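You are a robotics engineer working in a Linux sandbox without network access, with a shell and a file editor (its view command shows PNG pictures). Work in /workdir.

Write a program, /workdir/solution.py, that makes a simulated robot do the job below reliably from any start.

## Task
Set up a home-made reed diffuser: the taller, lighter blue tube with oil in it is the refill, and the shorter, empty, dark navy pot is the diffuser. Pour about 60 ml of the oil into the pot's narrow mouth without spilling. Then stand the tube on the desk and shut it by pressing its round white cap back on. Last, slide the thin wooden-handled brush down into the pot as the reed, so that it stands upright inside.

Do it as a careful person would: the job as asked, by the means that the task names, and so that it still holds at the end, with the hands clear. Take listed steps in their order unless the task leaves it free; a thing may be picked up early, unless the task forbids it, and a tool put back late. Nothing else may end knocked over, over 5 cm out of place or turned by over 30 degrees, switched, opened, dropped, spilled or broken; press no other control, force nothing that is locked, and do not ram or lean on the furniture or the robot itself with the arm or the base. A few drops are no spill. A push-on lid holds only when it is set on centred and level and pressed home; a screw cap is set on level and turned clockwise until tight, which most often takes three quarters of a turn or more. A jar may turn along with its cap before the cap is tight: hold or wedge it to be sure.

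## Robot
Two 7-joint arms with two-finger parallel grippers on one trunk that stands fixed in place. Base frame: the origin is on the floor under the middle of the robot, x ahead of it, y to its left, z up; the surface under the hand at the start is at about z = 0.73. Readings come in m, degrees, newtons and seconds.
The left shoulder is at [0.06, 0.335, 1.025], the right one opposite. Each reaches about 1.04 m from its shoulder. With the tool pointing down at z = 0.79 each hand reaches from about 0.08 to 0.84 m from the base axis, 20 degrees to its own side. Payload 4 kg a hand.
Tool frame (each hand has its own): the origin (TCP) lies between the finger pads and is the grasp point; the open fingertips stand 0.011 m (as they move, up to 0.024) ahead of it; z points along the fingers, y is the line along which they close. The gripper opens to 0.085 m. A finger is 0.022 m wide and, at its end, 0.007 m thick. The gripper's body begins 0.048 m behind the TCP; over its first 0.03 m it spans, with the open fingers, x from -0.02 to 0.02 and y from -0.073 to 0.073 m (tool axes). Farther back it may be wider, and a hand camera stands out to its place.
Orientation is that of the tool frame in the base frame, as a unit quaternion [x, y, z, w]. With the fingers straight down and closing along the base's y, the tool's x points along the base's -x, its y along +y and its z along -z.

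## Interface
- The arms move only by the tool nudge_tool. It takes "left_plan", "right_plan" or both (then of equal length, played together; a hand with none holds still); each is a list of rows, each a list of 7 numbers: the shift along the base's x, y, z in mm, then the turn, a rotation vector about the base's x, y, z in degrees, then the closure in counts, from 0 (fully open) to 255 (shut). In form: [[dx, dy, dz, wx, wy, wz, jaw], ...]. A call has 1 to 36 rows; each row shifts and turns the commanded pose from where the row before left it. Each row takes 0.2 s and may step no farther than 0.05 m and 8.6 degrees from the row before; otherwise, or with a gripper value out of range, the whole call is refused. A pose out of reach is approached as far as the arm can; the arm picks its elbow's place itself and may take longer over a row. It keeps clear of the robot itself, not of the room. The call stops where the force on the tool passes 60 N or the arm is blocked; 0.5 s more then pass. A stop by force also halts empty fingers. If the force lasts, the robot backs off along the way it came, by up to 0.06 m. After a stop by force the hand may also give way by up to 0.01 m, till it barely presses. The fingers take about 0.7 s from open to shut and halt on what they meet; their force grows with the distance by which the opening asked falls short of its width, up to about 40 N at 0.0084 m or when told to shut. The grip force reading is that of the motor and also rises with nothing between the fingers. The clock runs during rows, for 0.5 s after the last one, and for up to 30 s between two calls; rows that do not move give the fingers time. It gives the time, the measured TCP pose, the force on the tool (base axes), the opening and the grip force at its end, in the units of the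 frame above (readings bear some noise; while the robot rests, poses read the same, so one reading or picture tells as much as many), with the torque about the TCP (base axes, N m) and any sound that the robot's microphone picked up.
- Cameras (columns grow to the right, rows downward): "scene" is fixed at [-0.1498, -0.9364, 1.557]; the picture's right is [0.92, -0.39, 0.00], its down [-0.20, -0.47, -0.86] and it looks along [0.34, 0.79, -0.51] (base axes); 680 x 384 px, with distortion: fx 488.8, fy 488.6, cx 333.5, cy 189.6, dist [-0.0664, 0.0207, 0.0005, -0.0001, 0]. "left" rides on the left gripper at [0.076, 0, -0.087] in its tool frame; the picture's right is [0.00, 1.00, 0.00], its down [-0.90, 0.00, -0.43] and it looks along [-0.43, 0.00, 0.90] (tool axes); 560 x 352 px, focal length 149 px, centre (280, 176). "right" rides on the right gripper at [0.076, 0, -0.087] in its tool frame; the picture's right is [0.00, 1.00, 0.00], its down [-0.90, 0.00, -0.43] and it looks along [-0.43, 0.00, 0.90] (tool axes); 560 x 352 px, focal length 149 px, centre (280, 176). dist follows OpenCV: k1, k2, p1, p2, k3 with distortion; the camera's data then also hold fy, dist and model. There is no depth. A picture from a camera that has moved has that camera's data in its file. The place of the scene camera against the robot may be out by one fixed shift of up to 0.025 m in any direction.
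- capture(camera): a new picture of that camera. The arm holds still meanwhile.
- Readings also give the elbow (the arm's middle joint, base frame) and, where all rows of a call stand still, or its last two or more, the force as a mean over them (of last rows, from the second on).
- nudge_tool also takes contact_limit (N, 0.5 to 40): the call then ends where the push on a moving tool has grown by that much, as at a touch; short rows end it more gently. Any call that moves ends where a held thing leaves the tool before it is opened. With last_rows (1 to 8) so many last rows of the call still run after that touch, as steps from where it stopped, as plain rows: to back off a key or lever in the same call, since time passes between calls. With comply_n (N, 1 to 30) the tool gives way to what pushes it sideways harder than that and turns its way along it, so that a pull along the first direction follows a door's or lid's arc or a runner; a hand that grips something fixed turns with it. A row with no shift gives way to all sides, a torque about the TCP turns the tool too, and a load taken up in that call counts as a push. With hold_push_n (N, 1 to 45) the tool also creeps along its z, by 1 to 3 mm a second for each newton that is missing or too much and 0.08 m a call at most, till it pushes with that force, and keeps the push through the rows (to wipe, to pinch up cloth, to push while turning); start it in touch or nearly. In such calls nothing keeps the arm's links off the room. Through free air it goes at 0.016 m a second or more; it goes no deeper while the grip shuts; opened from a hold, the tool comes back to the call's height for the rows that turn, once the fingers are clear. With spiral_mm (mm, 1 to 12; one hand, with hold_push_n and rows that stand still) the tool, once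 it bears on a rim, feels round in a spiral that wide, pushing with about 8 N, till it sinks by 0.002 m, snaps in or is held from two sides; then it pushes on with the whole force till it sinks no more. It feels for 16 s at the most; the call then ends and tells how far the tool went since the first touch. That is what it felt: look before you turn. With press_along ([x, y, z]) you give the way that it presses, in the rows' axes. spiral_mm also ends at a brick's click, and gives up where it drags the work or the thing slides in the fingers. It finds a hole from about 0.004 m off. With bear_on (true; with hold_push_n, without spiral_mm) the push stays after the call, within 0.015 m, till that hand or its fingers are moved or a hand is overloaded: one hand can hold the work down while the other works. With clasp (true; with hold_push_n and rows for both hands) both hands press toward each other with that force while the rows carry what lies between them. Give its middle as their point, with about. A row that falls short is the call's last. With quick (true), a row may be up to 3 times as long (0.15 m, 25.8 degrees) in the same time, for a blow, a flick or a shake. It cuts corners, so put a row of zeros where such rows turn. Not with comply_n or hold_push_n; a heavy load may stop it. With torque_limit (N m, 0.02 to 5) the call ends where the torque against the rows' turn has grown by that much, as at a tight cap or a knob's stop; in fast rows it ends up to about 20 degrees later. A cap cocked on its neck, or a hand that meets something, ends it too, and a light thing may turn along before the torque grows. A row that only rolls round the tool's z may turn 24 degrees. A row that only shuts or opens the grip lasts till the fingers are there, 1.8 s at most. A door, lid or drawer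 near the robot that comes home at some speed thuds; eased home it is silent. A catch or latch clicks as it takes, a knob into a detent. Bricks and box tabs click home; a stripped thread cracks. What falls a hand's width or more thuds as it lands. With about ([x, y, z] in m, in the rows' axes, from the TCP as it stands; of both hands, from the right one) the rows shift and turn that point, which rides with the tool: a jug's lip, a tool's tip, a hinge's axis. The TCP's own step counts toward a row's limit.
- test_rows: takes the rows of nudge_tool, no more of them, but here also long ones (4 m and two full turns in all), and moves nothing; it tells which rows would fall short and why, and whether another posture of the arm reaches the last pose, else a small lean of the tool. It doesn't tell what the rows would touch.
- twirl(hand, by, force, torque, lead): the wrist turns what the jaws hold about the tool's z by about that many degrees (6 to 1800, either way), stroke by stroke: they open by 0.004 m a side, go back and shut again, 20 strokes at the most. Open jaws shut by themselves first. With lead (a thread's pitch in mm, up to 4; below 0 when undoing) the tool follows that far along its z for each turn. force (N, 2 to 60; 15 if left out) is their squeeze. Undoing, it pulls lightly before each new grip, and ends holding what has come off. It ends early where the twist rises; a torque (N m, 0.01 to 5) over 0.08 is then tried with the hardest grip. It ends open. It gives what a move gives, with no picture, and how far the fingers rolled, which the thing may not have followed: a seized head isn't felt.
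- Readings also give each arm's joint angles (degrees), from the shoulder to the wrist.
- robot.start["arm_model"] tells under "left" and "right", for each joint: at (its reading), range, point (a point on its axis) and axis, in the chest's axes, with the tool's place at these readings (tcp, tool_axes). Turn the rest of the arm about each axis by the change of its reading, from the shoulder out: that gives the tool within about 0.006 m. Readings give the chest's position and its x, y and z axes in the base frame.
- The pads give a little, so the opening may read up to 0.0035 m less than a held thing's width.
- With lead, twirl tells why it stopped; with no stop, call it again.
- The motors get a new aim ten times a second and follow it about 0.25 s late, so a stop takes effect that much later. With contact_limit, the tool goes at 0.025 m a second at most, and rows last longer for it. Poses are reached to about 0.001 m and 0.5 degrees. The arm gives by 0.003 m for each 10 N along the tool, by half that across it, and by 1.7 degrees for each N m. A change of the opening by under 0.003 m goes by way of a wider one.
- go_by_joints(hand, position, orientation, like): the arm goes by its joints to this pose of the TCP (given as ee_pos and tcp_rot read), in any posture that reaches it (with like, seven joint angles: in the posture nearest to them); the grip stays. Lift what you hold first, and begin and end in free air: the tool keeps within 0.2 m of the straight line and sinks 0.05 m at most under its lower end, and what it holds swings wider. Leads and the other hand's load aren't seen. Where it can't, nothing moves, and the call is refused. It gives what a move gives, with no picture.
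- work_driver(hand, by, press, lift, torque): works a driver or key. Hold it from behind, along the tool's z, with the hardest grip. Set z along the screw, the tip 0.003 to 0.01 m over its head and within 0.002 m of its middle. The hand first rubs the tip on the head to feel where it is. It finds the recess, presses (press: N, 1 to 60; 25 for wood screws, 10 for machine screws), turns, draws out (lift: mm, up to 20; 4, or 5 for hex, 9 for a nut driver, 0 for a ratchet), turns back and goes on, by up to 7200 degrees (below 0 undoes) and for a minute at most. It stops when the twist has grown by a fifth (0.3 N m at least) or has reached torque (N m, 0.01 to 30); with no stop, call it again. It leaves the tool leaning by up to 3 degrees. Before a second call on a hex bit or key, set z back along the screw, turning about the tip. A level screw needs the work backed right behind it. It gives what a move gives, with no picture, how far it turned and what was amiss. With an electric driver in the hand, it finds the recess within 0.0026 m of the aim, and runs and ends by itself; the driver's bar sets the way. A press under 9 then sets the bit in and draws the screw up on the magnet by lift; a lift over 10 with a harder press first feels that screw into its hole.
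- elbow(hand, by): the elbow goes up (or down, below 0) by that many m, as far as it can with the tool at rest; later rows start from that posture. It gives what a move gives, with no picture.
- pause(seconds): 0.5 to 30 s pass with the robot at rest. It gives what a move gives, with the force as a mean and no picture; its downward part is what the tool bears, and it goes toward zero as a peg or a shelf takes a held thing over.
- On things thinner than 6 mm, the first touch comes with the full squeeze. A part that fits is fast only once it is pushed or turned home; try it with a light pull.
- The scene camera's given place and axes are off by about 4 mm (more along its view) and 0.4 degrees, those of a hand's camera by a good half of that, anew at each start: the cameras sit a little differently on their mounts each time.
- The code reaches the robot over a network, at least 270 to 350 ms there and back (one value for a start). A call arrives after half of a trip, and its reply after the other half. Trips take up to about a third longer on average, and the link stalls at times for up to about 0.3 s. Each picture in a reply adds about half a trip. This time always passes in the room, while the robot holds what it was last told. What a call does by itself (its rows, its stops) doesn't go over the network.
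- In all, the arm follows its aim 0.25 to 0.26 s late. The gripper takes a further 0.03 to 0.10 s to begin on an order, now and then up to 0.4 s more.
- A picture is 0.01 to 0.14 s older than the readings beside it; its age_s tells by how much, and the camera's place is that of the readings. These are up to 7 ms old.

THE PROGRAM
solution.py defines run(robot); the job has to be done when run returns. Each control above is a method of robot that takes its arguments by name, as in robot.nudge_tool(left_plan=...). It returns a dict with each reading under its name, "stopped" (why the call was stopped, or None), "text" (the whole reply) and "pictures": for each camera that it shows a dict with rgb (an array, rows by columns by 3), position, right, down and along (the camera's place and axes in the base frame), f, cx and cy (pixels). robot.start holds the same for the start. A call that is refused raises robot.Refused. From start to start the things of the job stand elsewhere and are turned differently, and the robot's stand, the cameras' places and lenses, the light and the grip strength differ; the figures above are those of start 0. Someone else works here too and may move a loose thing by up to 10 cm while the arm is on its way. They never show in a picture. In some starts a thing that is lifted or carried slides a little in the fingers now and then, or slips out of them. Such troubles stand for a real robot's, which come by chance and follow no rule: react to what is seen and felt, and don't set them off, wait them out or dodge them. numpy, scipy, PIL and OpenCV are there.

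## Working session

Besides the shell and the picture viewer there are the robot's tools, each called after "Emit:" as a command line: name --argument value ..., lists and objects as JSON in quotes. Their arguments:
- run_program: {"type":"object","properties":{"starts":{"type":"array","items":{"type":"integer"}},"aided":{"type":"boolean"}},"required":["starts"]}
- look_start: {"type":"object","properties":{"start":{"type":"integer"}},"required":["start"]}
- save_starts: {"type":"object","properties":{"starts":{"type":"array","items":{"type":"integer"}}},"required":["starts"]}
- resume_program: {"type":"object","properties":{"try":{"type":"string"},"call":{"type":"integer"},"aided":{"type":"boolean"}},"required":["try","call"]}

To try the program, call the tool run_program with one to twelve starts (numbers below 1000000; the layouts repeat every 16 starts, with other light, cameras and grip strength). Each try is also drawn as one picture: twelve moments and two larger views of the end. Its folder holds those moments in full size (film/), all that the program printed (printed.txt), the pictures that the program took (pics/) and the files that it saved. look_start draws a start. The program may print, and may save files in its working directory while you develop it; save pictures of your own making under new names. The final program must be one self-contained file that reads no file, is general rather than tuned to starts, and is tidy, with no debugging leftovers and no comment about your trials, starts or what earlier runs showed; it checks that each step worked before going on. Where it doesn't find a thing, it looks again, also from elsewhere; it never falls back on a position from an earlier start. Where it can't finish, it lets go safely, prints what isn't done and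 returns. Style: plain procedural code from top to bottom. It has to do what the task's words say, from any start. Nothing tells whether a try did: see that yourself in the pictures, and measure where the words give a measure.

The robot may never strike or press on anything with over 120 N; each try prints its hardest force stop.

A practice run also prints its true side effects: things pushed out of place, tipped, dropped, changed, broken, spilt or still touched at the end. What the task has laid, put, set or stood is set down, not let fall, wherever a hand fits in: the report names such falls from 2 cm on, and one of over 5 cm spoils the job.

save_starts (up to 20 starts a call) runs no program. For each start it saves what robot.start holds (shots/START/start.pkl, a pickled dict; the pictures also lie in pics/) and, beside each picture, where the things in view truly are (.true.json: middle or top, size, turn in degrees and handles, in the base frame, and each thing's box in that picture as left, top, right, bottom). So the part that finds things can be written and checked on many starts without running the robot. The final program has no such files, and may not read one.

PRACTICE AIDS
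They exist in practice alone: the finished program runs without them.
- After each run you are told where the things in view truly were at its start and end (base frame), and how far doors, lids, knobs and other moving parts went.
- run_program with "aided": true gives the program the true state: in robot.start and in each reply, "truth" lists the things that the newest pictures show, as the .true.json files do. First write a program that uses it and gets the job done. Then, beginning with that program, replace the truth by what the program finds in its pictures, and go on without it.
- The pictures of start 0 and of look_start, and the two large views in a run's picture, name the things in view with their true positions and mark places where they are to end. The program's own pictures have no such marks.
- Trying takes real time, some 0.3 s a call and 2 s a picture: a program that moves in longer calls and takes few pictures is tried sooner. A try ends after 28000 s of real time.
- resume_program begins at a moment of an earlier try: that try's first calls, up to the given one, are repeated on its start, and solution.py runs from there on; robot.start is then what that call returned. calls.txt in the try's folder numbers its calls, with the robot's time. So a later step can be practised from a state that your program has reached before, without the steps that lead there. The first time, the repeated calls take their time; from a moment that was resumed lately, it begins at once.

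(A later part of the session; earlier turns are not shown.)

View /workdir/dev/m_scene1.png

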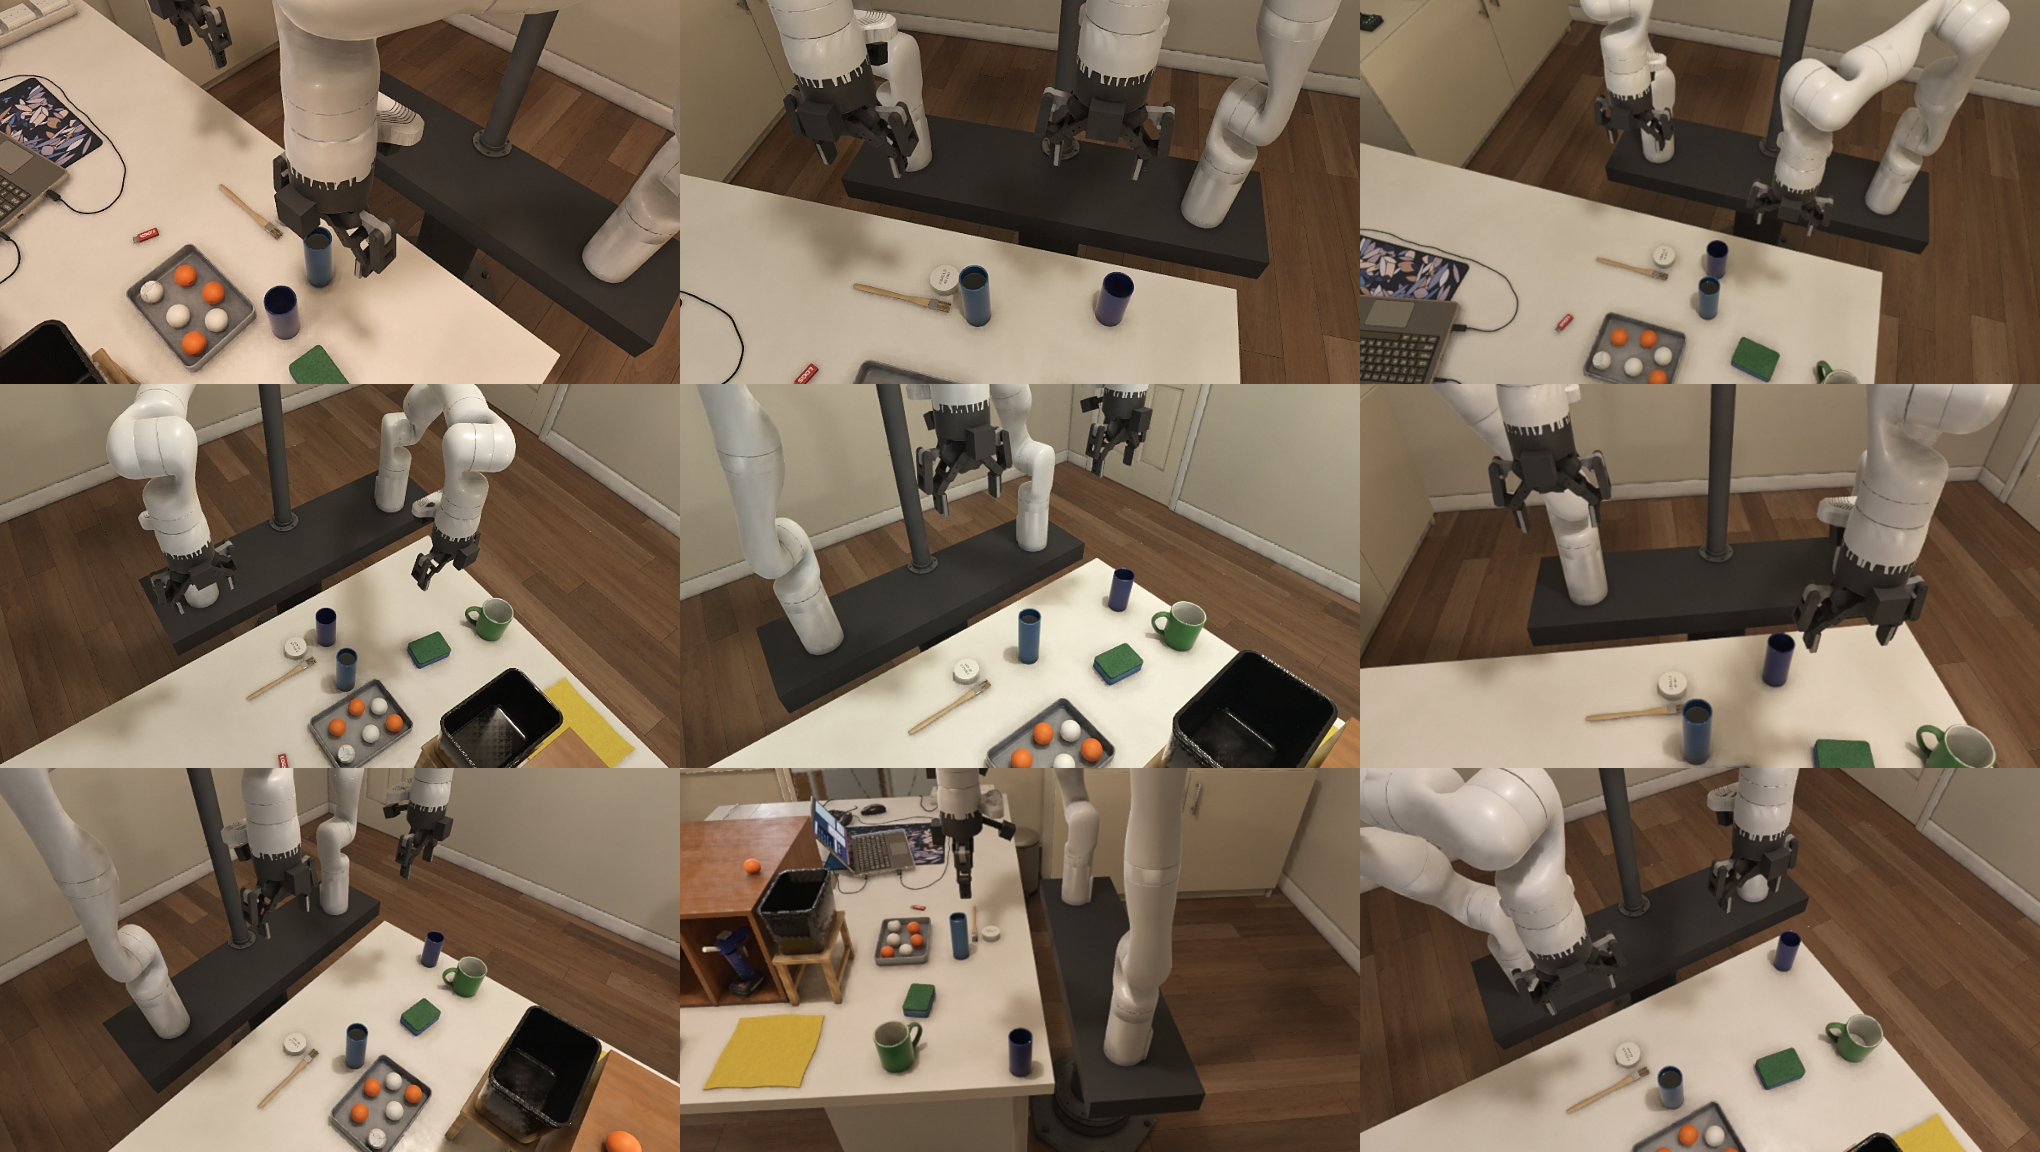

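View /workdir/dev/m_left1.png

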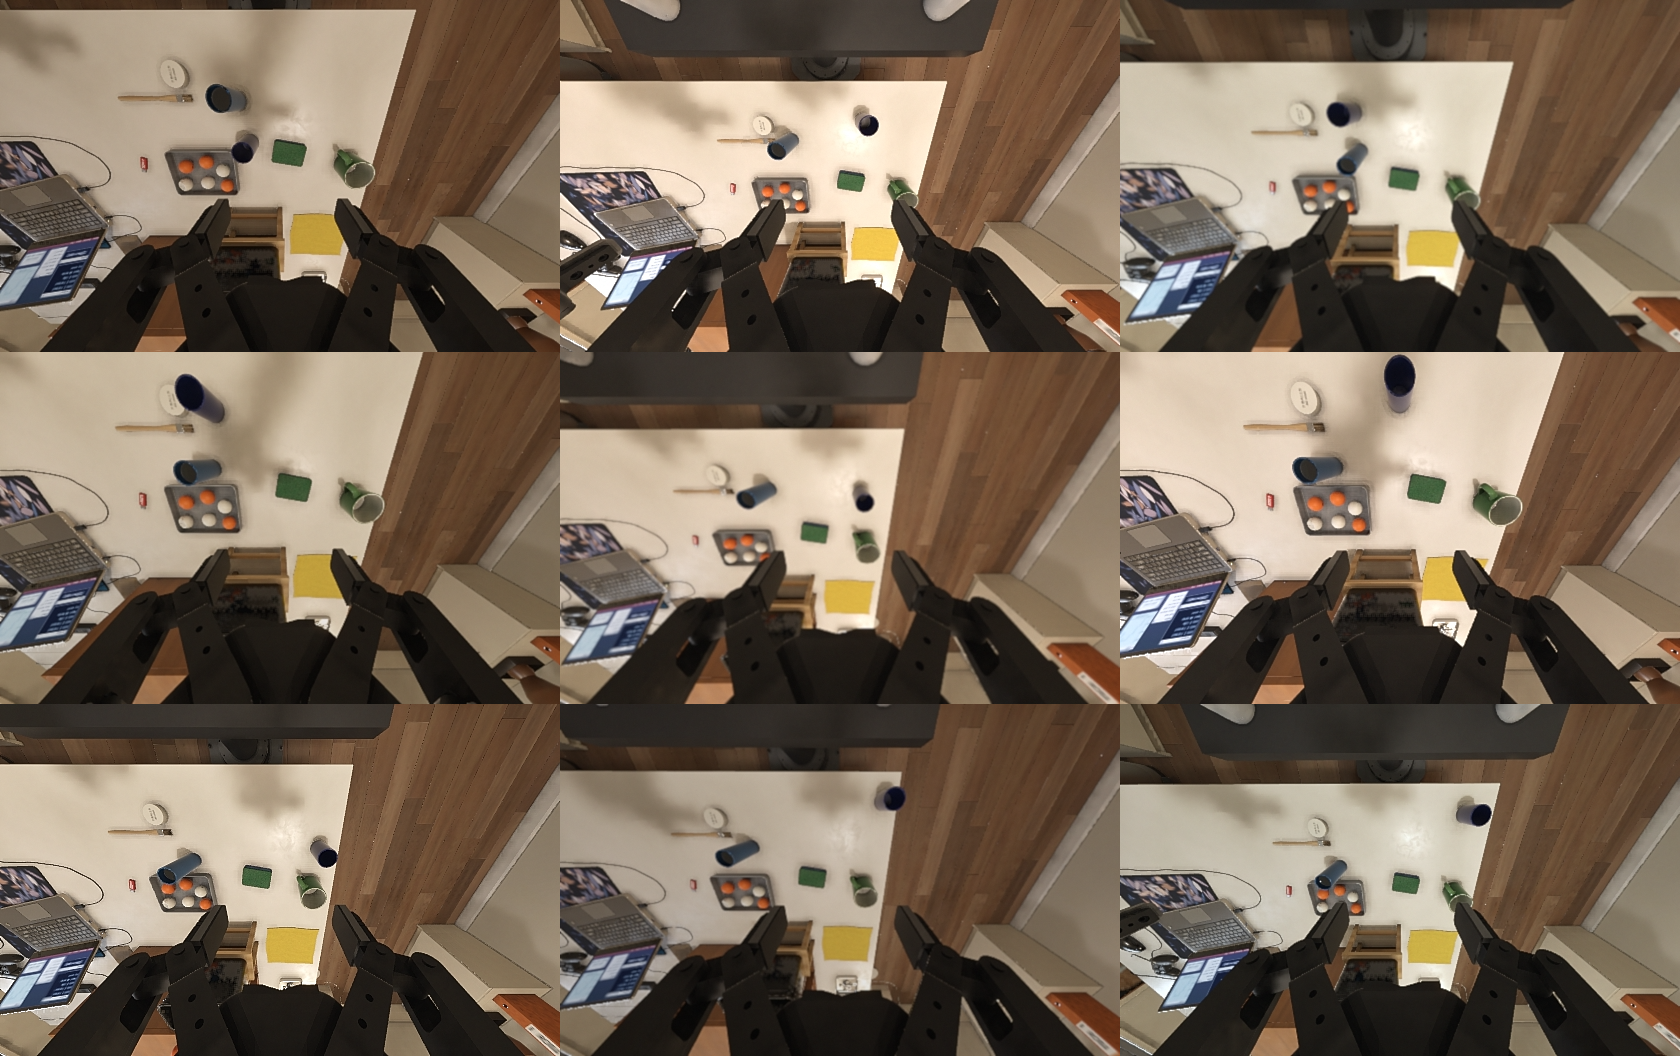

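```bash
cd /workdir; cat > dev/base.py <<'E'
import numpy as np, pickle, json, time
from scipy.spatial.transform import Rotation as Rot
S = {}
def note(r):
    S['r'] = r
    for t in r.get('truth', []) or []:
        if 'centre' in t: S.setdefault('T', {})[t['name']] = t
    return r
def pose(h):
    r = S['r']; return np.array(r[h+'_ee_pos']), Rot.from_quat(r[h+'_tcp_rot']).as_matrix()
def tool(yaw, pitch):
    """yaw: heading of the camera side/approach; pitch: down from level"""
    a, p = np.radians(yaw), np.radians(pitch)
    d = np.array([np.cos(a), np.sin(a), 0]); up = np.array([0, 0, 1.])
    z = d*np.cos(p) - up*np.sin(p); x = d*np.sin(p) + up*np.cos(p)
    return np.column_stack([x, np.cross(z, x), z])
JAW = {'left': 0, 'right': 0}
def move(robot, h, p=None, R=None, jaw=None, step=0.03, turn=6, **kw):
    p0, R0 = pose(h)
    p = p0 if p is None else np.array(p); R = R0 if R is None else R
    if jaw is not None: JAW[h] = jaw
    w = np.degrees(Rot.from_matrix(R @ R0.T).as_rotvec())
    n = int(max(1, np.ceil(np.linalg.norm(p-p0)/step), np.ceil(np.linalg.norm(w)/turn)))
    rows = [[*((p-p0)*1000/n), *(w/n), JAW[h]]]*n
    rows = [[float(v) for v in r] for r in rows]
    for i in range(0, n, 36):
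        r = note(robot.nudge_tool(**{h+'_plan': rows[i:i+36]}, **kw))
        if r['stopped']: print('STOP', r['stopped']); break
    p1, R1 = pose(h)
    print('move', h, 't', r['time_s'], 'err mm', np.round((p1-p)*1000, 1), 'deg', round(np.degrees(Rot.from_matrix(R @ R1.T).magnitude()), 2), 'q', r[h+'_joint angles'], 'w', r[h+'_grip_width'], 'F', r[h+'_wrist_force'], list(r.get('pictures', {})))
    return r
def snap(robot, c, name):
    r = note(robot.capture(camera=c))
    pickle.dump(r, open(name+'.pkl', 'wb'))
    return r
E
cat > dev/e1.py <<'E'
def run(robot):
    note(robot.start)
    print(robot.start['truth'] if not isinstance(robot.start['truth'], list) else robot.start['truth'][:5])
    print([a for a in dir(robot) if not a.startswith('_')])
    T = S['T']
    tube = np.array(T['ball tube']['centre']); cap = np.array(T['ball tube cap']['centre']); br = np.array(T['dusting brush']['centre']); pot = np.array(T['brush pot']['centre'])
    for s in (0.5, 2, 2, 10, 10, 30, 30, 30):
        r = note(robot.pause(seconds=s)); print(s, r['time_s'], r['right_wrist_force'], r['right_ft_torque'], r['left_wrist_force'], r['left_ft_torque'])
    print(r['text'])
    r = move(robot, 'right', [tube[0]+0.05, tube[1], 0.90], tool(180, 90))
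    print(r['text'])
    r = snap(robot, 'right', 'a'); print(r['text'])
    move(robot, 'right', [tube[0], tube[1], 0.90], tool(180, 90)); snap(robot, 'right', 'b')
    move(robot, 'right', [cap[0], cap[1]-0.02, 0.90], tool(180, 90))
    move(robot, 'right', [cap[0], cap[1]-0.02, 0.79], tool(180, 90)); snap(robot, 'right', 'c')
    move(robot, 'right', [br[0], br[1], 0.78], tool(180, 90)); snap(robot, 'right', 'd')
    move(robot, 'left', [pot[0]+0.05, pot[1], 0.88], tool(180, 90)); snap(robot, 'left', 'e')
E
cat dev/base.py dev/e1.py > solution.py
```

```text
(no output)
```

Emit:
run_program --starts '[0]' --aided true

```text
start 0: the program crashed; ended at 124 s after 10 calls; force stops 0; side effects: none; picture: runs/002_start0/film.png
truly, at the start (base frame, m): ball tube middle [0.44, -0.068, 0.797], turned 120.0 degrees; brush pot middle [0.303, 0.355, 0.785], turned -98.0 degrees; dusting brush middle [0.4, -0.222, 0.734], turned -180.0 degrees; brush pot top [0.303, 0.355, 0.736], turned -98.0 degrees; ball tube cap middle [0.35, -0.15, 0.741], turned 180.0 degrees; table tennis ball middle [0.57, -0.115, 0.754], turned -15.0 degrees; table tennis ball middle [0.585, -0.18, 0.754], turned 179.0 degrees; table tennis ball middle [0.598, -0.07, 0.754], turned -112.0 degrees; ball tray middle [0.61, -0.13, 0.746], turned 180.0 degrees; table tennis ball middle [0.64, -0.125, 0.754], turned 82.0 degrees; cracked ball middle [0.646, -0.197, 0.751], turned -83.0 degrees; table tennis ball middle [0.65, -0.065, 0.754], turned 151.0 degrees; usb stick middle [0.586, -0.325, 0.734], turned -110.0 degrees; plastic tub middle [0.817, 0.012, 0.956], turned 180.0 degrees; mug middle [0.57, 0.3, 0.777], turned -140.0 degrees
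truly, at the end (base frame, m): ball tube middle [0.44, -0.068, 0.797], turned 120.0 degrees; brush pot middle [0.303, 0.355, 0.785], turned -98.0 degrees; dusting brush middle [0.4, -0.222, 0.734], turned -180.0 degrees; brush pot top [0.303, 0.355, 0.736], turned -98.0 degrees; table tennis ball middle [0.57, -0.115, 0.754], turned -15.0 degrees; table tennis ball middle [0.598, -0.07, 0.754], turned -112.0 degrees; table tennis ball middle [0.585, -0.18, 0.754], turned 179.0 degrees; ball tray middle [0.61, -0.13, 0.746], turned 180.0 degrees; table tennis ball middle [0.65, -0.065, 0.754], turned 151.0 degrees; table tennis ball middle [0.64, -0.125, 0.754], turned 82.0 degrees; ball tube cap middle [0.35, -0.15, 0.741], turned 180.0 degrees; cracked ball middle [0.646, -0.197, 0.751], turned -83.0 degrees; sponge middle [0.545, 0.13, 0.746]; usb stick middle [0.586, -0.325, 0.734], turned -110.0 degrees; plastic tub middle [0.817, 0.012, 0.956], turned 180.0 degrees; wooden riser middle [0.817, 0.012, 0.809], turned 180.0 degrees
21.2 [0.8, -0.6, -0.2] [-0.04, 0.02, 0.04] [0.9, -0.3, -0.7] [0.01, -0.03, 0.03]
time_s: 121.2
left_ee_pos: [0.3924, 0.2396, 1.1731]
left_tcp_rot: [0.0, 1.0, 0.0, 0.0]
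left_wrist_force: [0.9, -0.3, -0.7]
left_mean force: [-0.04, 0.03, 0.03]
left_ft_torque: [0.01, -0.03, 0.03]
left_grip_width: 0.0854
left_grip_force: 0.1
left_joint angles: [-3.0, 5.3, -20.4, 78.0, 1.9, 97.0, 162.9]
left_elbow: [0.096, 0.3373, 1.4452]
right_ee_pos: [0.4346, -0.1494, 1.0867]
right_tcp_rot: [0.0, 1.0, 0.0, 0.0]
right_wrist_force: [0.8, -0.6, -0.2]
right_mean force: [0.01, 0.01, 0.0]
right_ft_torque: [-0.04, 0.02, 0.04]
right_grip_width: 0.0851
right_grip_force: 0.0
right_joint angles: [-4.3, 19.0, -42.6, 81.3, 12.8, 84.6, 142.1]
right_elbow: [0.192, -0.3469, 1.4217]
chest position: [0.0002, -0.0002, 1.0248]
chest axes: [[1.0, 0.0, 0.0], [0.0, 1.0, 0.0], [0.0, 0.0, 1.0]]
move right t 123.6 err mm [-0.6  0.6  0. ] deg 0.0 q [10.0, 39.3, -36.3, 86.5, 25.0, 62.5, 128.3] w 0.0851 F [0.1, 0.4, -0.1] []
time_s: 123.6
left_ee_pos: [0.3925, 0.2394, 1.1731]
left_tcp_rot: [0.001, 1.0, 0.0, 0.0]
left_wrist_force: [0.6, 0.2, 0.4]
left_ft_torque: [-0.01, 0.01, 0.0]
left_grip_width: 0.0854
left_grip_force: 0.1
left_joint angles: [-2.9, 5.3, -20.4, 78.0, 1.9, 97.0, 162.9]
left_elbow: [0.0984, 0.3381, 1.4432]
right_ee_pos: [0.4894, -0.0674, 0.9]
right_tcp_rot: [0.0, 1.0, 0.0, 0.0]
right_wrist_force: [0.1, 0.4, -0.1]
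right_ft_torque: [0.04, -0.01, -0.02]
right_grip_width: 0.0851
right_grip_force: 0.0
right_joint angles: [10.0, 39.3, -36.3, 86.5, 25.0, 62.5, 128.3]
right_elbow: [0.3226, -0.2906, 1.3518]
right joints allow a turn about the tool's z of: [360.0, -70.0]
chest position: [0.0002, -0.0002, 1.0248]
chest axes: [[1.0, 0.0, 0.0], [0.0, 1.0, 0.0], [0.0, 0.0, 1.0]]
taken
Traceback (most recent call last):
  File "solution.py", line 48, in run
    move(robot, 'right', [tube[0], tube[1], 0.90], tool(180, 90)); snap(robot, 'right', 'b')
    ~~~~^^^^^^^^^^^^^^^^^^^^^^^^^^^^^^^^^^^^^^^^^^^^^^^^^^^^^^^^^
  File "solution.py", line 19, in move
    p0, R0 = pose(h)
             ~~~~^^^
  File "solution.py", line 10, in pose
    r = S['r']; return np.array(r[h+'_ee_pos']), Rot.from_quat(r[h+'_tcp_rot']).as_matrix()
                                ~^^^^^^^^^^^^^
KeyError: 'right_ee_pos'
```

```bash
cd /workdir; head -c 1500 runs/002_start0/printed.txt | cut -c1-900 | head -2; cat runs/002_start0/calls.txt; python3 - <<'E'
s=open('dev/base.py').read()
s=s.replace("    S['r'] = r\n","    if 'left_ee_pos' in r: S['r'] = r\n")
open('dev/base.py','w').write(s)
s=open('dev/e1.py').read()
s=s.replace("r['right_wrist_force'], r['right_ft_torque'], r['left_wrist_force'], r['left_ft_torque']","r['right_mean force'], r['left_mean force']").replace("    print(r['text'])\n","").replace("print(r['text'])","print(list(r))")
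s=s.replace("    print(robot.start['truth'] if not isinstance(robot.start['truth'], list) else robot.start['truth'][:5])\n","")
open('dev/e1.py','w').write(s)
E
cat dev/base.py dev/e1.py > solution.py
```

```text
[{'name': 'ball tube', 'centre': [0.44, -0.068, 0.797], 'size': [0.049, 0.049, 0.135], 'yaw': 120.0, 'tilt': 0, 'foot_top_z': [0.73, 0.865]}, {'name': 'brush pot', 'centre': [0.303, 0.355, 0.785], 'size': [0.052, 0.052, 0.11], 'yaw': -98.0, 'tilt': 0, 'foot_top_z': [0.73, 0.84]}, {'name': 'dusting brush', 'centre': [0.4, -0.222, 0.734], 'size': [0.018, 0.008, 0.196], 'yaw': -180.0, 'tilt': 89, 'foot_top_z': [0.728, 0.739]}, {'name': 'brush pot', 'top': [0.303, 0.355, 0.736], 'size': [0.034, 0.034], 'yaw': -98.0}, {'name': 'ball tube cap', 'centre': [0.35, -0.15, 0.741], 'size': [0.056, 0.056, 0.022], 'yaw': 180.0, 'tilt': 0, 'foot_top_z': [0.73, 0.752]}]
['Refused', 'start']
1 1.2 s pause
2 4.0 s pause
3 6.9 s pause
4 17.8 s pause
5 28.6 s pause
6 59.4 s pause
7 90.3 s pause
8 121.2 s pause
9 123.6 s nudge_tool
10 123.9 s capture
```

Emit:
run_program --starts '[0]' --aided true

```text
start 0: the program ran to its end; ended at 135 s after 19 calls; force stops 0; side effects: none; picture: runs/003_start0/film.png
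truly, at the start (base frame, m): ball tube middle [0.44, -0.068, 0.797], turned 120.0 degrees; brush pot middle [0.303, 0.355, 0.785], turned -98.0 degrees; dusting brush middle [0.4, -0.222, 0.734], turned -180.0 degrees; brush pot top [0.303, 0.355, 0.736], turned -98.0 degrees; ball tube cap middle [0.35, -0.15, 0.741], turned 180.0 degrees; table tennis ball middle [0.57, -0.115, 0.754], turned -15.0 degrees; table tennis ball middle [0.585, -0.18, 0.754], turned 179.0 degrees; table tennis ball middle [0.598, -0.07, 0.754], turned -112.0 degrees; ball tray middle [0.61, -0.13, 0.746], turned 180.0 degrees; table tennis ball middle [0.64, -0.125, 0.754], turned 82.0 degrees; cracked ball middle [0.646, -0.197, 0.751], turned -83.0 degrees; table tennis ball middle [0.65, -0.065, 0.754], turned 151.0 degrees; usb stick middle [0.586, -0.325, 0.734], turned -110.0 degrees; plastic tub middle [0.817, 0.012, 0.956], turned 180.0 degrees; mug middle [0.57, 0.3, 0.777], turned -140.0 degrees
truly, at the end (base frame, m): ball tube middle [0.44, -0.068, 0.797], turned 120.0 degrees; brush pot middle [0.303, 0.355, 0.785], turned -98.0 degrees; dusting brush middle [0.4, -0.222, 0.734], turned -180.0 degrees; brush pot top [0.303, 0.355, 0.736], turned -98.0 degrees; ball tube cap middle [0.35, -0.15, 0.741], turned 180.0 degrees; table tennis ball middle [0.585, -0.18, 0.754], turned 179.0 degrees; table tennis ball middle [0.57, -0.115, 0.754], turned -15.0 degrees; usb stick middle [0.586, -0.325, 0.734], turned -110.0 degrees; ball tray middle [0.61, -0.13, 0.746], turned 180.0 degrees; cracked ball middle [0.646, -0.197, 0.751], turned -83.0 degrees; table tennis ball middle [0.598, -0.07, 0.754], turned -112.0 degrees; mug middle [0.57, 0.3, 0.777], turned -140.0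 degrees; table tennis ball middle [0.64, -0.125, 0.754], turned 82.0 degrees; table tennis ball middle [0.65, -0.065, 0.754], turned 151.0 degrees; sponge middle [0.545, 0.13, 0.746]; top pedestal drawer middle [0.493, 0.03, 0.503], slid to 0.0 (shut 0.0, open 0.455)
truly, parts that move: top pedestal drawer slides from 0 (shut) to 455 (open) mm: 0 at the start, 0 to 0 on the way, 0 at the end
['Refused', 'start']
0.5 1.2 [0.1, 0.13, -0.16] [-0.1, 0.11, -0.37]
2 4.0 [-0.15, -0.18, -0.03] [-0.06, -0.13, -0.09]
2 6.9 [-0.08, -0.04, -0.04] [-0.08, 0.1, -0.08]
10 17.8 [-0.02, 0.02, -0.02] [0.1, 0.01, -0.03]
10 28.6 [-0.05, -0.07, 0.01] [-0.03, 0.11, -0.05]
30 59.4 [0.04, 0.0, -0.02] [0.02, 0.02, -0.04]
30 90.3 [-0.03, -0.05, 0.0] [0.0, 0.01, -0.04]
30 121.2 [0.01, 0.01, 0.0] [-0.04, 0.03, 0.03]
move right t 123.6 err mm [-0.6  0.6  0. ] deg 0.0 q [10.0, 39.3, -36.3, 86.5, 25.0, 62.5, 128.3] w 0.0851 F [0.1, 0.4, -0.1] []
['stopped', 'text', 'taken', 'truth', 'pictures']
move right t 125.3 err mm [-0.4 -2.2  0. ] deg 0.23 q [10.2, 34.6, -37.5, 95.7, 24.2, 58.0, 124.1] w 0.0851 F [0.5, -0.2, 0.0] []
move right t 127.6 err mm [1.3 0.6 0.3] deg 0.28 q [-5.0, 20.5, -42.8, 118.8, 18.9, 47.3, 131.0] w 0.0851 F [-0.2, -0.4, -0.1] []
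move right t 129.2 err mm [2.3 0.6 0.6] deg 0.68 q [7.4, 33.9, -28.5, 125.6, 33.3, 28.5, 118.6] w 0.0851 F [-0.3, 0.5, 1.6] []
move right t 131.1 err mm [-1.1  0.1 -1.4] deg 0.34 q [-2.6, 37.1, -27.9, 122.4, 36.0, 28.9, 126.9] w 0.0851 F [-0.3, 0.6, 0.4] []
move left t 134.7 err mm [-0.5  0.5  0.6] deg 0.16 q [-28.1, 15.4, -27.4, 127.1, 10.9, 39.7, 173.3] w 0.0854 F [0.0, 0.5, -0.4] []
```

```bash
cd /workdir; ls runs/003_start0 runs/003_start0/pics; cat > dev/mont.py <<'E'
import sys
from PIL import Image
# usage: mont.py out cols scale files...
out,cols,sc=sys.argv[1],int(sys.argv[2]),float(sys.argv[3])
ims=[Image.open(f).convert('RGB') for f in sys.argv[4:]]
ims=[m.resize((int(m.width*sc),int(m.height*sc)),Image.BICUBIC) for m in ims]
w=max(m.width for m in ims);h=max(m.height for m in ims)
M=Image.new('RGB',(cols*w,((len(ims)+cols-1)//cols)*h))
for i,m in enumerate(ims): M.paste(m,((i%cols)*w,(i//cols)*h))
M.save(out)
E
python3 dev/mont.py dev/v.png 2 1.6 runs/003_start0/pics/0{0[1-9],1[0-9]}*.png 2>&1 | tail -1
```

```text
runs/003_start0:
a.pkl
b.pkl
c.pkl
calls.txt
d.pkl
e.pkl
film
film.png
pics
printed.txt
solution.py

runs/003_start0/pics:
000_left.json
000_left.png
000_right.json
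000_right.png
000_scene.json
000_scene.png
016_right.json
016_right.png
018_right.json
018_right.png
022_right.json
022_right.png
024_right.json
024_right.png
027_left.json
027_left.png
FileNotFoundError: [Errno 2] No such file or directory: 'runs/003_start0/pics/00[1-9]*.png'
```

```bash
cd /workdir; python3 dev/mont.py dev/v.png 2 1.5 runs/003_start0/pics/0{16,22,24,27}*.png
```

```text
(no output)
```

View /workdir/dev/v.png

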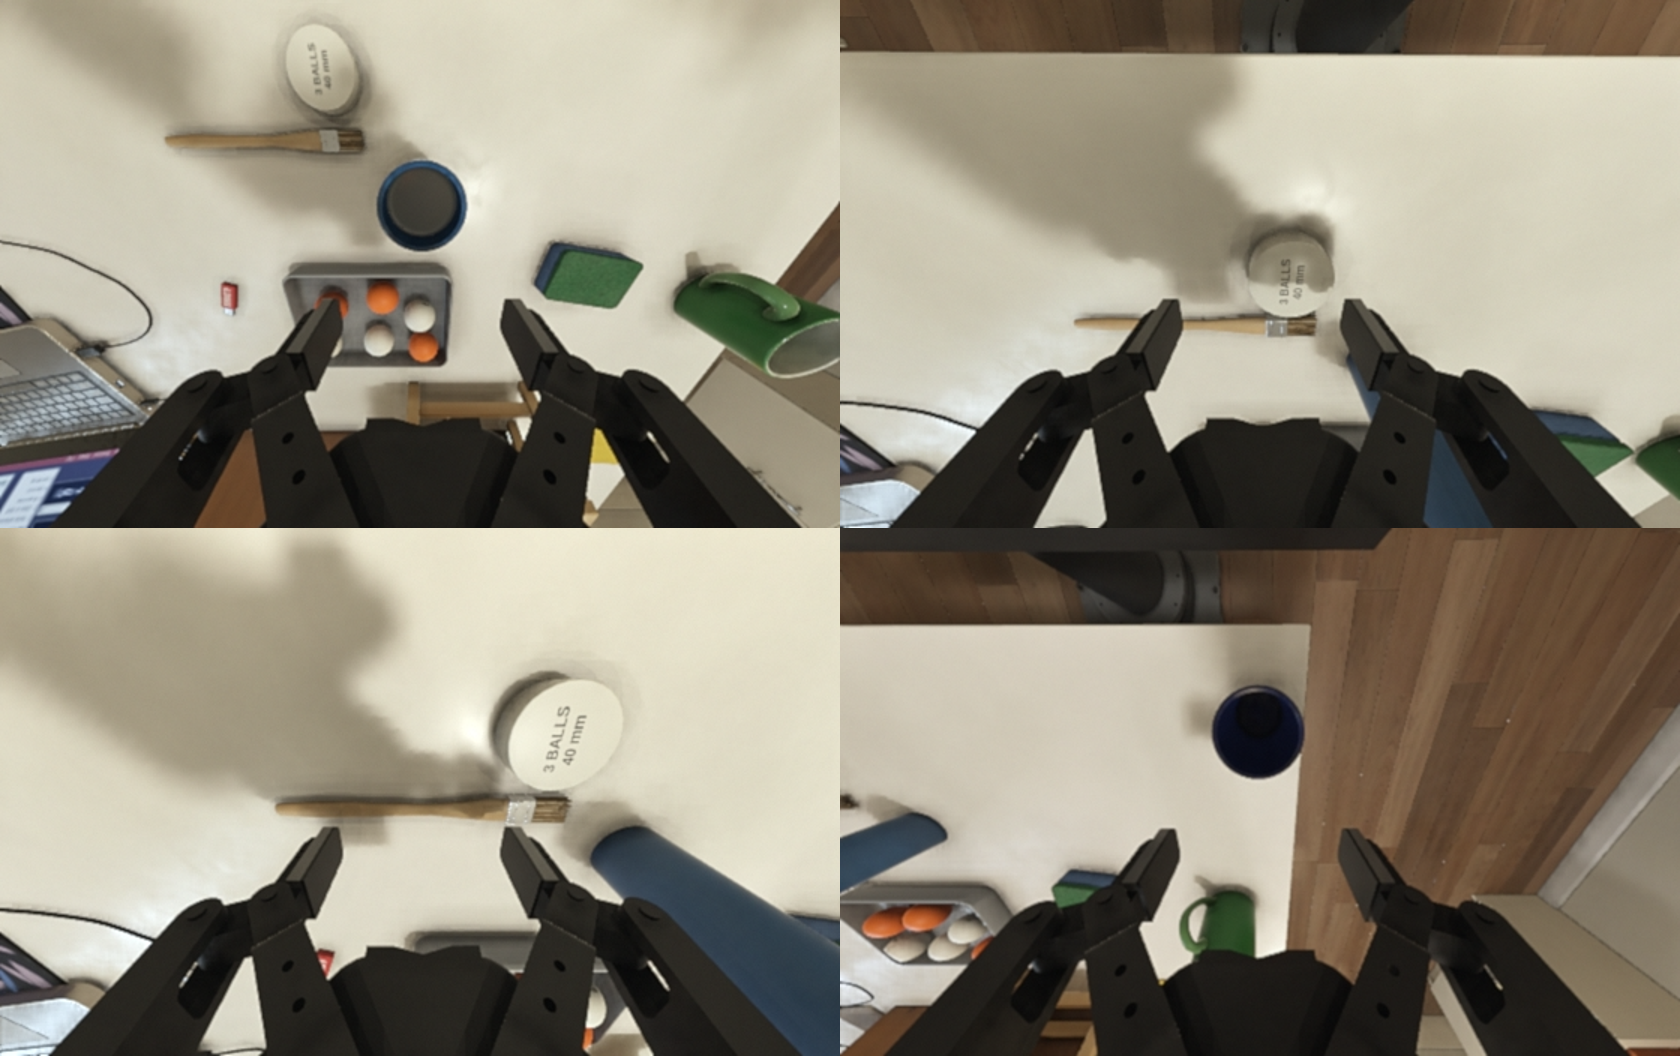

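```bash
cd /workdir; cat > dev/e2.py <<'E'
def weigh(robot, h, n=1):
    f = [note(robot.pause(seconds=30))[h+'_mean force'] for _ in range(n)]
    print('   weight', np.round(np.mean(f, 0), 3), S['r']['time_s'], {k: v for k, v in S['r'].items() if 'sound' in k or 'heard' in k})
def run(robot):
    note(robot.start)
    T = S['T']
    tube = np.array(T['ball tube']['centre']); pot = np.array(T['brush pot']['centre'])
    move(robot, 'left', [0.35, 0.5, 1.05])
    R = tool(90, 30); g = np.array([tube[0], tube[1], 0.815])
    move(robot, 'right', g - 0.10*R[:, 2] + [0, 0, 0.12], R)
    move(robot, 'right', g - 0.07*R[:, 2], R); snap(robot, 'right', 'pre')
    move(robot, 'right', g, R, step=0.015); move(robot, 'right', g, R); snap(robot, 'right', 'at')
    r = move(robot, 'right', jaw=255); print(r['text'][-700:]); snap(robot, 'right', 'grip')
    move(robot, 'right', g + [0, 0, 0.06], R, step=0.01); snap(robot, 'right', 'lift'); print(T['ball tube'])
    weigh(robot, 'right', 3)
    d = np.array([0, 1., 0]); ax = R[:, 1]*-1
    lip = R.T @ (np.array([0, 0, 0.05]) + 0.0245*d)
    def at(th):
        Rt = Rot.from_rotvec(np.cross([0, 0, 1], d)*np.radians(th)).as_matrix() @ R
        h = min(0.05, 0.006 + 0.018/np.tan(np.radians(max(th, 5))))
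        L = np.array([pot[0], pot[1], 0.84 + h]) - 0.008*d
        return L - Rt @ lip, Rt
    p, Rt = at(25)
    move(robot, 'right', p - 0.05*d + [0, 0, 0.02], Rt, step=0.015, turn=2)
    move(robot, 'right', p, Rt, step=0.01)
    for th in (30, 35, 40, 45, 50, 55, 60, 63, 66):
        p, Rt = at(th)
        r = move(robot, 'right', p, Rt, turn=0.5)
        print(th, [l for l in r['text'].split('\n') if not l.startswith(('left', 'right', 'chest', 'time'))])
        if th in (40, 50, 60): snap(robot, 'right', 'p%d' % th); snap(robot, 'scene', 's%d' % th); print(T['ball tube'], T['brush pot'])
        weigh(robot, 'right', 2)
    for th in (55, 45, 35, 25):
        p, Rt = at(th); move(robot, 'right', p, Rt, turn=3)
    move(robot, 'right', g + [0, 0.1, 0.06], R, step=0.015, turn=2); snap(robot, 'right', 'after')
    weigh(robot, 'right', 3)
    move(robot, 'right', g + [0, 0, 0.01], R, step=0.015)
    r = move(robot, 'right', g - [0, 0, 0.005], R, step=0.002, contact_limit=3); print(r['text'][:300])
    snap(robot, 'right', 'set')
    move(robot, 'right', jaw=0); snap(robot, 'right', 'open')
    move(robot, 'right', g - 0.07*R[:, 2], R, step=0.015)
    move(robot, 'right', g - 0.07*R[:, 2] + [0, 0, 0.12], R)
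E
cat dev/base.py dev/e2.py > solution.py
```

```text
(no output)
```

Emit:
run_program --starts '[3]' --aided true

```text
start 3: the program ran to its end; ended at 819 s after 65 calls; force stops 0; side effects: none; picture: runs/004_start3/film.png
truly, at the start (base frame, m): ball tube middle [0.485, -0.064, 0.797], turned -47.0 degrees; brush pot middle [0.393, 0.196, 0.785], turned 116.0 degrees; dusting brush middle [0.4, -0.222, 0.734], turned -180.0 degrees; brush pot top [0.393, 0.196, 0.736], turned 116.0 degrees; sponge middle [0.545, 0.13, 0.746]; ball tube cap middle [0.35, -0.15, 0.741], turned 180.0 degrees; mug middle [0.57, 0.3, 0.777], turned -140.0 degrees
truly, at the end (base frame, m): ball tube middle [0.485, -0.06, 0.797], turned -50.0 degrees; brush pot middle [0.393, 0.196, 0.785], turned 116.0 degrees; dusting brush middle [0.4, -0.222, 0.734], turned -180.0 degrees; brush pot top [0.393, 0.196, 0.736], turned 116.0 degrees; table tennis ball middle [0.57, -0.115, 0.754], turned -15.0 degrees; table tennis ball middle [0.585, -0.18, 0.754], turned 179.0 degrees; table tennis ball middle [0.598, -0.07, 0.754], turned -112.0 degrees; ball tube cap middle [0.35, -0.15, 0.741], turned 180.0 degrees; ball tray middle [0.61, -0.13, 0.746], turned 180.0 degrees; table tennis ball middle [0.64, -0.125, 0.754], turned 82.0 degrees; table tennis ball middle [0.65, -0.065, 0.754], turned 151.0 degrees; cracked ball middle [0.646, -0.197, 0.751], turned -83.0 degrees; usb stick middle [0.586, -0.325, 0.734], turned -110.0 degrees; sponge middle [0.545, 0.13, 0.746]; plastic tub middle [0.817, 0.012, 0.956], turned 180.0 degrees; wooden riser middle [0.817, 0.012, 0.809], turned 180.0 degrees
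6, 0.6, -1.9] []
60 []
{'name': 'ball tube', 'centre': [0.393, 0.117, 0.842], 'size': [0.049, 0.049, 0.135], 'yaw': -33.0, 'tilt': 57, 'foot_top_z': [0.776, 0.907]} {'name': 'brush pot', 'centre': [0.393, 0.196, 0.785], 'size': [0.052, 0.052, 0.11], 'yaw': 116.0, 'tilt': 0, 'foot_top_z': [0.73, 0.84]}
   weight [ 0.005  0.01  -1.635] 575.7 {}
move right t 578.0 err mm [-0.4 -0.7 -0.1] deg 0.29 q [73.0, 49.8, 35.6, 73.1, -26.3, 67.5, 53.6] w 0.0479 F [0.4, 0.2, -1.0] []
63 []
   weight [-0.01  -0.045 -1.64 ] 639.8 {}
move right t 642.1 err mm [ 1.2  0.4 -1.2] deg 0.38 q [72.7, 52.1, 36.0, 68.3, -24.8, 72.5, 51.6] w 0.0479 F [0.7, 0.2, -2.0] []
66 []
   weight [ 0.   -0.01 -1.6 ] 704.0 {}
move right t 705.7 err mm [-0.8 -0.8  0.6] deg 0.26 q [71.1, 45.8, 33.7, 81.7, -32.1, 58.2, 60.1] w 0.0479 F [-0.5, 0.4, -1.6] []
move right t 707.4 err mm [ 0.5  0.8 -1. ] deg 0.23 q [65.7, 41.7, 27.2, 91.2, -40.3, 46.2, 70.8] w 0.0479 F [0.2, -0.6, -1.3] []
move right t 709.1 err mm [-0.1  0.2  0.8] deg 0.41 q [56.3, 38.6, 16.7, 99.4, -52.3, 35.9, 87.1] w 0.0479 F [0.0, 0.2, -1.6] []
move right t 710.9 err mm [-0.6 -0.8 -0.3] deg 0.27 q [45.1, 38.0, 5.0, 105.8, -70.3, 30.3, 109.1] w 0.0479 F [-0.5, -0.2, -2.4] []
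move right t 714.4 err mm [ 0.1  1.7 -0.4] deg 0.4 q [10.9, 46.8, -2.9, 108.6, -86.9, 56.1, 151.3] w 0.0479 F [0.2, -0.7, -1.3] []
   weight [ 0.007  0.007 -1.577] 807.8 {}
move right t 810.3 err mm [-0.2 -0.5  0.4] deg 0.26 q [0.7, 52.5, 1.8, 110.7, -80.6, 62.9, 160.8] w 0.0479 F [0.5, -0.5, -2.5] []
STOP stopped in row 7 (right hand): the force on the tool changed by as much as was asked; the commanded pose now lies on the row's line, as far along as the tool got
move right t 812.5 err mm [-0.2 -0.1  7.2] deg 0.26 q [0.7, 53.6, 1.6, 110.5, -81.1, 62.5, 161.7] w 0.0479 F [-0.5, -0.2, 0.3] []
time_s: 812.5
left_ee_pos: [0.3501, 0.5014, 1.0494]
left_tcp_rot: [0.0, 1.0, 0.0, 0.0]
left_wrist_force: [-0.4, 0.3, -0.2]
left_ft_torque: [0.02, 0.0, 0.01]
left_grip_width: 0.0855
left_grip_force: 0.1
left_joint angles: [-92.5, 29.8, -92.9, 99.5, 30.0, 83.2, 175.3]
left_elbow: [0.0386, 0.5325, 1.39
move right t 814.7 err mm [0. 0. 0.] deg 0.09 q [0.7, 53.6, 1.6, 110.5, -81.1, 62.5, 161.8] w 0.0852 F [0.4, 0.1, -0.6] []
move right t 817.3 err mm [-0.2 -1.6  0.3] deg 0.5 q [-5.7, 49.2, 4.5, 110.7, -73.0, 67.9, 159.3] w 0.0852 F [0.3, 0.6, -0.1] []
move right t 819.0 err mm [-1.6  0.8 -1. ] deg 0.49 q [-3.9, 34.0, 6.3, 108.4, -66.3, 74.2, 141.6] w 0.0852 F [0.6, 0.7, -0.4] []
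```

```bash
cd /workdir; grep -v '^left\|^right\|^chest' runs/004_start3/printed.txt | cut -c1-150 | head -52; python3 dev/mont.py dev/v.png 3 1 runs/004_start3/pics/0[0-9][0-9]_right.png; ls runs/004_start3/pics/*.png | tr '\n' ' '
```

```text
move left t 4.3 err mm [-0.1  1.8 -0.6] deg 0.28 q [-92.7, 30.0, -93.0, 99.5, 30.0, 83.2, 175.4] w 0.0855 F [0.5, -0.9, 0.1] []
move right t 8.9 err mm [-0.4  0.5  0.5] deg 0.12 q [-4.5, 32.9, 10.7, 106.8, -64.6, 79.6, 141.1] w 0.0854 F [0.6, 0.0, -0.2] []
move right t 10.8 err mm [ 0.3  0.6 -0.5] deg 0.12 q [-3.5, 49.4, 7.2, 110.3, -73.9, 69.7, 159.4] w 0.0854 F [0.2, -1.0, -0.2] []
move right t 13.3 err mm [-0.7 -0.1 -0.8] deg 0.12 q [2.5, 54.0, 4.2, 110.6, -82.2, 64.4, 162.7] w 0.0854 F [0.0, -0.6, -0.3] []
move right t 14.4 err mm [ 0.5 -0.7  0.4] deg 0.21 q [2.4, 53.8, 4.2, 110.5, -82.1, 64.4, 162.5] w 0.0854 F [0.0, 0.6, -0.2] []
move right t 17.2 err mm [-0.1  0.2  0.1] deg 0.0 q [2.4, 53.8, 4.2, 110.5, -82.2, 64.4, 162.6] w 0.0479 F [0.2, 0.5, -0.7] []
0.02]
move right t 20.0 err mm [-0.7  0.   0.3] deg 0.33 q [2.5, 45.8, 4.4, 111.3, -78.3, 65.9, 154.5] w 0.0479 F [-0.1, -0.1, -2.9] []
{'name': 'ball tube', 'centre': [0.484, -0.063, 0.857], 'size': [0.049, 0.049, 0.135], 'yaw': -47.0, 'tilt': 0, 'foot_top_z': [0.789, 0.925]}
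   weight [ 0.003 -0.027 -1.797] 113.2 {}
move right t 116.7 err mm [ 0.9 -0.1  1.8] deg 0.33 q [41.0, 32.8, 6.3, 111.2, -69.5, 33.2, 113.2] w 0.0479 F [0.0, -0.5, -1.3] []
move right t 118.8 err mm [-0.2 -1.3 -0.5] deg 0.39 q [44.9, 38.0, 4.9, 105.7, -70.0, 30.4, 108.9] w 0.0479 F [0.1, 0.2, -1.7] []
move right t 121.7 err mm [ 0.1  0.8 -0.5] deg 0.25 q [50.5, 38.3, 10.6, 102.6, -60.8, 32.6, 97.5] w 0.0479 F [0.2, -0.2, -2.0] []
30 []
   weight [-0.035 -0.01  -1.845] 183.5 {}
move right t 186.6 err mm [-0.3  0.1  0.4] deg 0.33 q [56.4, 38.6, 16.8, 99.4, -52.3, 35.9, 86.8] w 0.0479 F [0.6, 0.5, -1.4] []
35 []
   weight [-0.015  0.005 -1.845] 248.4 {}
move right t 251.4 err mm [-0.4 -1.2  0.9] deg 0.14 q [62.0, 39.9, 23.5, 95.5, -46.2, 41.5, 78.6] w 0.0479 F [0.4, -0.3, -0.8] []
40 []
{'name': 'ball tube', 'centre': [0.393, 0.125, 0.832], 'size': [0.049, 0.049, 0.135], 'yaw': -43.0, 'tilt': 38, 'foot_top_z': [0.757, 0.906]} {'name':
   weight [ 0.02   0.015 -1.8  ] 314.3 {}
move right t 317.2 err mm [-0.2  0.3  0.2] deg 0.39 q [65.8, 41.8, 27.6, 90.8, -40.3, 46.9, 70.9] w 0.0479 F [-0.6, -0.9, -1.4] []
45 []
   weight [ 0.015 -0.01  -1.81 ] 379.0 {}
move right t 381.9 err mm [-0.1  1.2 -0.2] deg 0.29 q [68.6, 43.6, 30.5, 86.7, -35.9, 51.7, 65.4] w 0.0479 F [0.3, 0.4, -0.8] []
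50 []
{'name': 'ball tube', 'centre': [0.393, 0.121, 0.834], 'size': [0.049, 0.049, 0.135], 'yaw': -39.0, 'tilt': 47, 'foot_top_z': [0.764, 0.905]} {'name':
   weight [ 0.02  -0.01  -1.785] 445.0 {}
move right t 448.1 err mm [-0.2 -0.3  0.5] deg 0.42 q [70.4, 45.8, 32.9, 81.4, -31.8, 58.3, 60.2] w 0.0479 F [0.2, -0.1, -2.0] []
55 []
   weight [-0.015 -0.02  -1.775] 509.9 {}
move right t 512.8 err mm [ 0.   0.2 -1.4] deg 0.3 q [72.1, 48.3, 34.6, 76.4, -28.3, 63.6, 56.2] w 0.0479 F [-0.6, 0.6, -1.9] []
60 []
{'name': 'ball tube', 'centre': [0.393, 0.117, 0.842], 'size': [0.049, 0.049, 0.135], 'yaw': -33.0, 'tilt': 57, 'foot_top_z': [0.776, 0.907]} {'name':
   weight [ 0.005  0.01  -1.635] 575.7 {}
move right t 578.0 err mm [-0.4 -0.7 -0.1] deg 0.29 q [73.0, 49.8, 35.6, 73.1, -26.3, 67.5, 53.6] w 0.0479 F [0.4, 0.2, -1.0] []
63 []
   weight [-0.01  -0.045 -1.64 ] 639.8 {}
move right t 642.1 err mm [ 1.2  0.4 -1.2] deg 0.38 q [72.7, 52.1, 36.0, 68.3, -24.8, 72.5, 51.6] w 0.0479 F [0.7, 0.2, -2.0] []
66 []
   weight [ 0.   -0.01 -1.6 ] 704.0 {}
move right t 705.7 err mm [-0.8 -0.8  0.6] deg 0.26 q [71.1, 45.8, 33.7, 81.7, -32.1, 58.2, 60.1] w 0.0479 F [-0.5, 0.4, -1.6] []
move right t 707.4 err mm [ 0.5  0.8 -1. ] deg 0.23 q [65.7, 41.7, 27.2, 91.2, -40.3, 46.2, 70.8] w 0.0479 F [0.2, -0.6, -1.3] []
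move right t 709.1 err mm [-0.1  0.2  0.8] deg 0.41 q [56.3, 38.6, 16.7, 99.4, -52.3, 35.9, 87.1] w 0.0479 F [0.0, 0.2, -1.6] []
move right t 710.9 err mm [-0.6 -0.8 -0.3] deg 0.27 q [45.1, 38.0, 5.0, 105.8, -70.3, 30.3, 109.1] w 0.0479 F [-0.5, -0.2, -2.4] []
move right t 714.4 err mm [ 0.1  1.7 -0.4] deg 0.4 q [10.9, 46.8, -2.9, 108.6, -86.9, 56.1, 151.3] w 0.0479 F [0.2, -0.7, -1.3] []
   weight [ 0.007  0.007 -1.577] 807.8 {}
move right t 810.3 err mm [-0.2 -0.5  0.4] deg 0.26 q [0.7, 52.5, 1.8, 110.7, -80.6, 62.9, 160.8] w 0.0479 F [0.5, -0.5, -2.5] []
STOP stopped in row 7 (right hand): the force on the tool changed by as much as was asked; the commanded pose now lies on the row's line, as far along
move right t 812.5 err mm [-0.2 -0.1  7.2] deg 0.26 q [0.7, 53.6, 1.6, 110.5, -81.1, 62.5, 161.7] w 0.0479 F [-0.5, -0.2, 0.3] []
time_s: 812.5
runs/004_start3/pics/000_left.png runs/004_start3/pics/000_right.png runs/004_start3/pics/000_scene.png runs/004_start3/pics/005_right.png runs/004_start3/pics/009_right.png runs/004_start3/pics/011_right.png runs/004_start3/pics/014_right.png runs/004_start3/pics/035_right.png runs/004_start3/pics/036_scene.png runs/004_start3/pics/047_right.png runs/004_start3/pics/048_scene.png runs/004_start3/pics/059_right.png runs/004_start3/pics/060_scene.png runs/004_start3/pics/079_right.png runs/004_start3/pics/087_right.png runs/004_start3/pics/089_right.png 
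```

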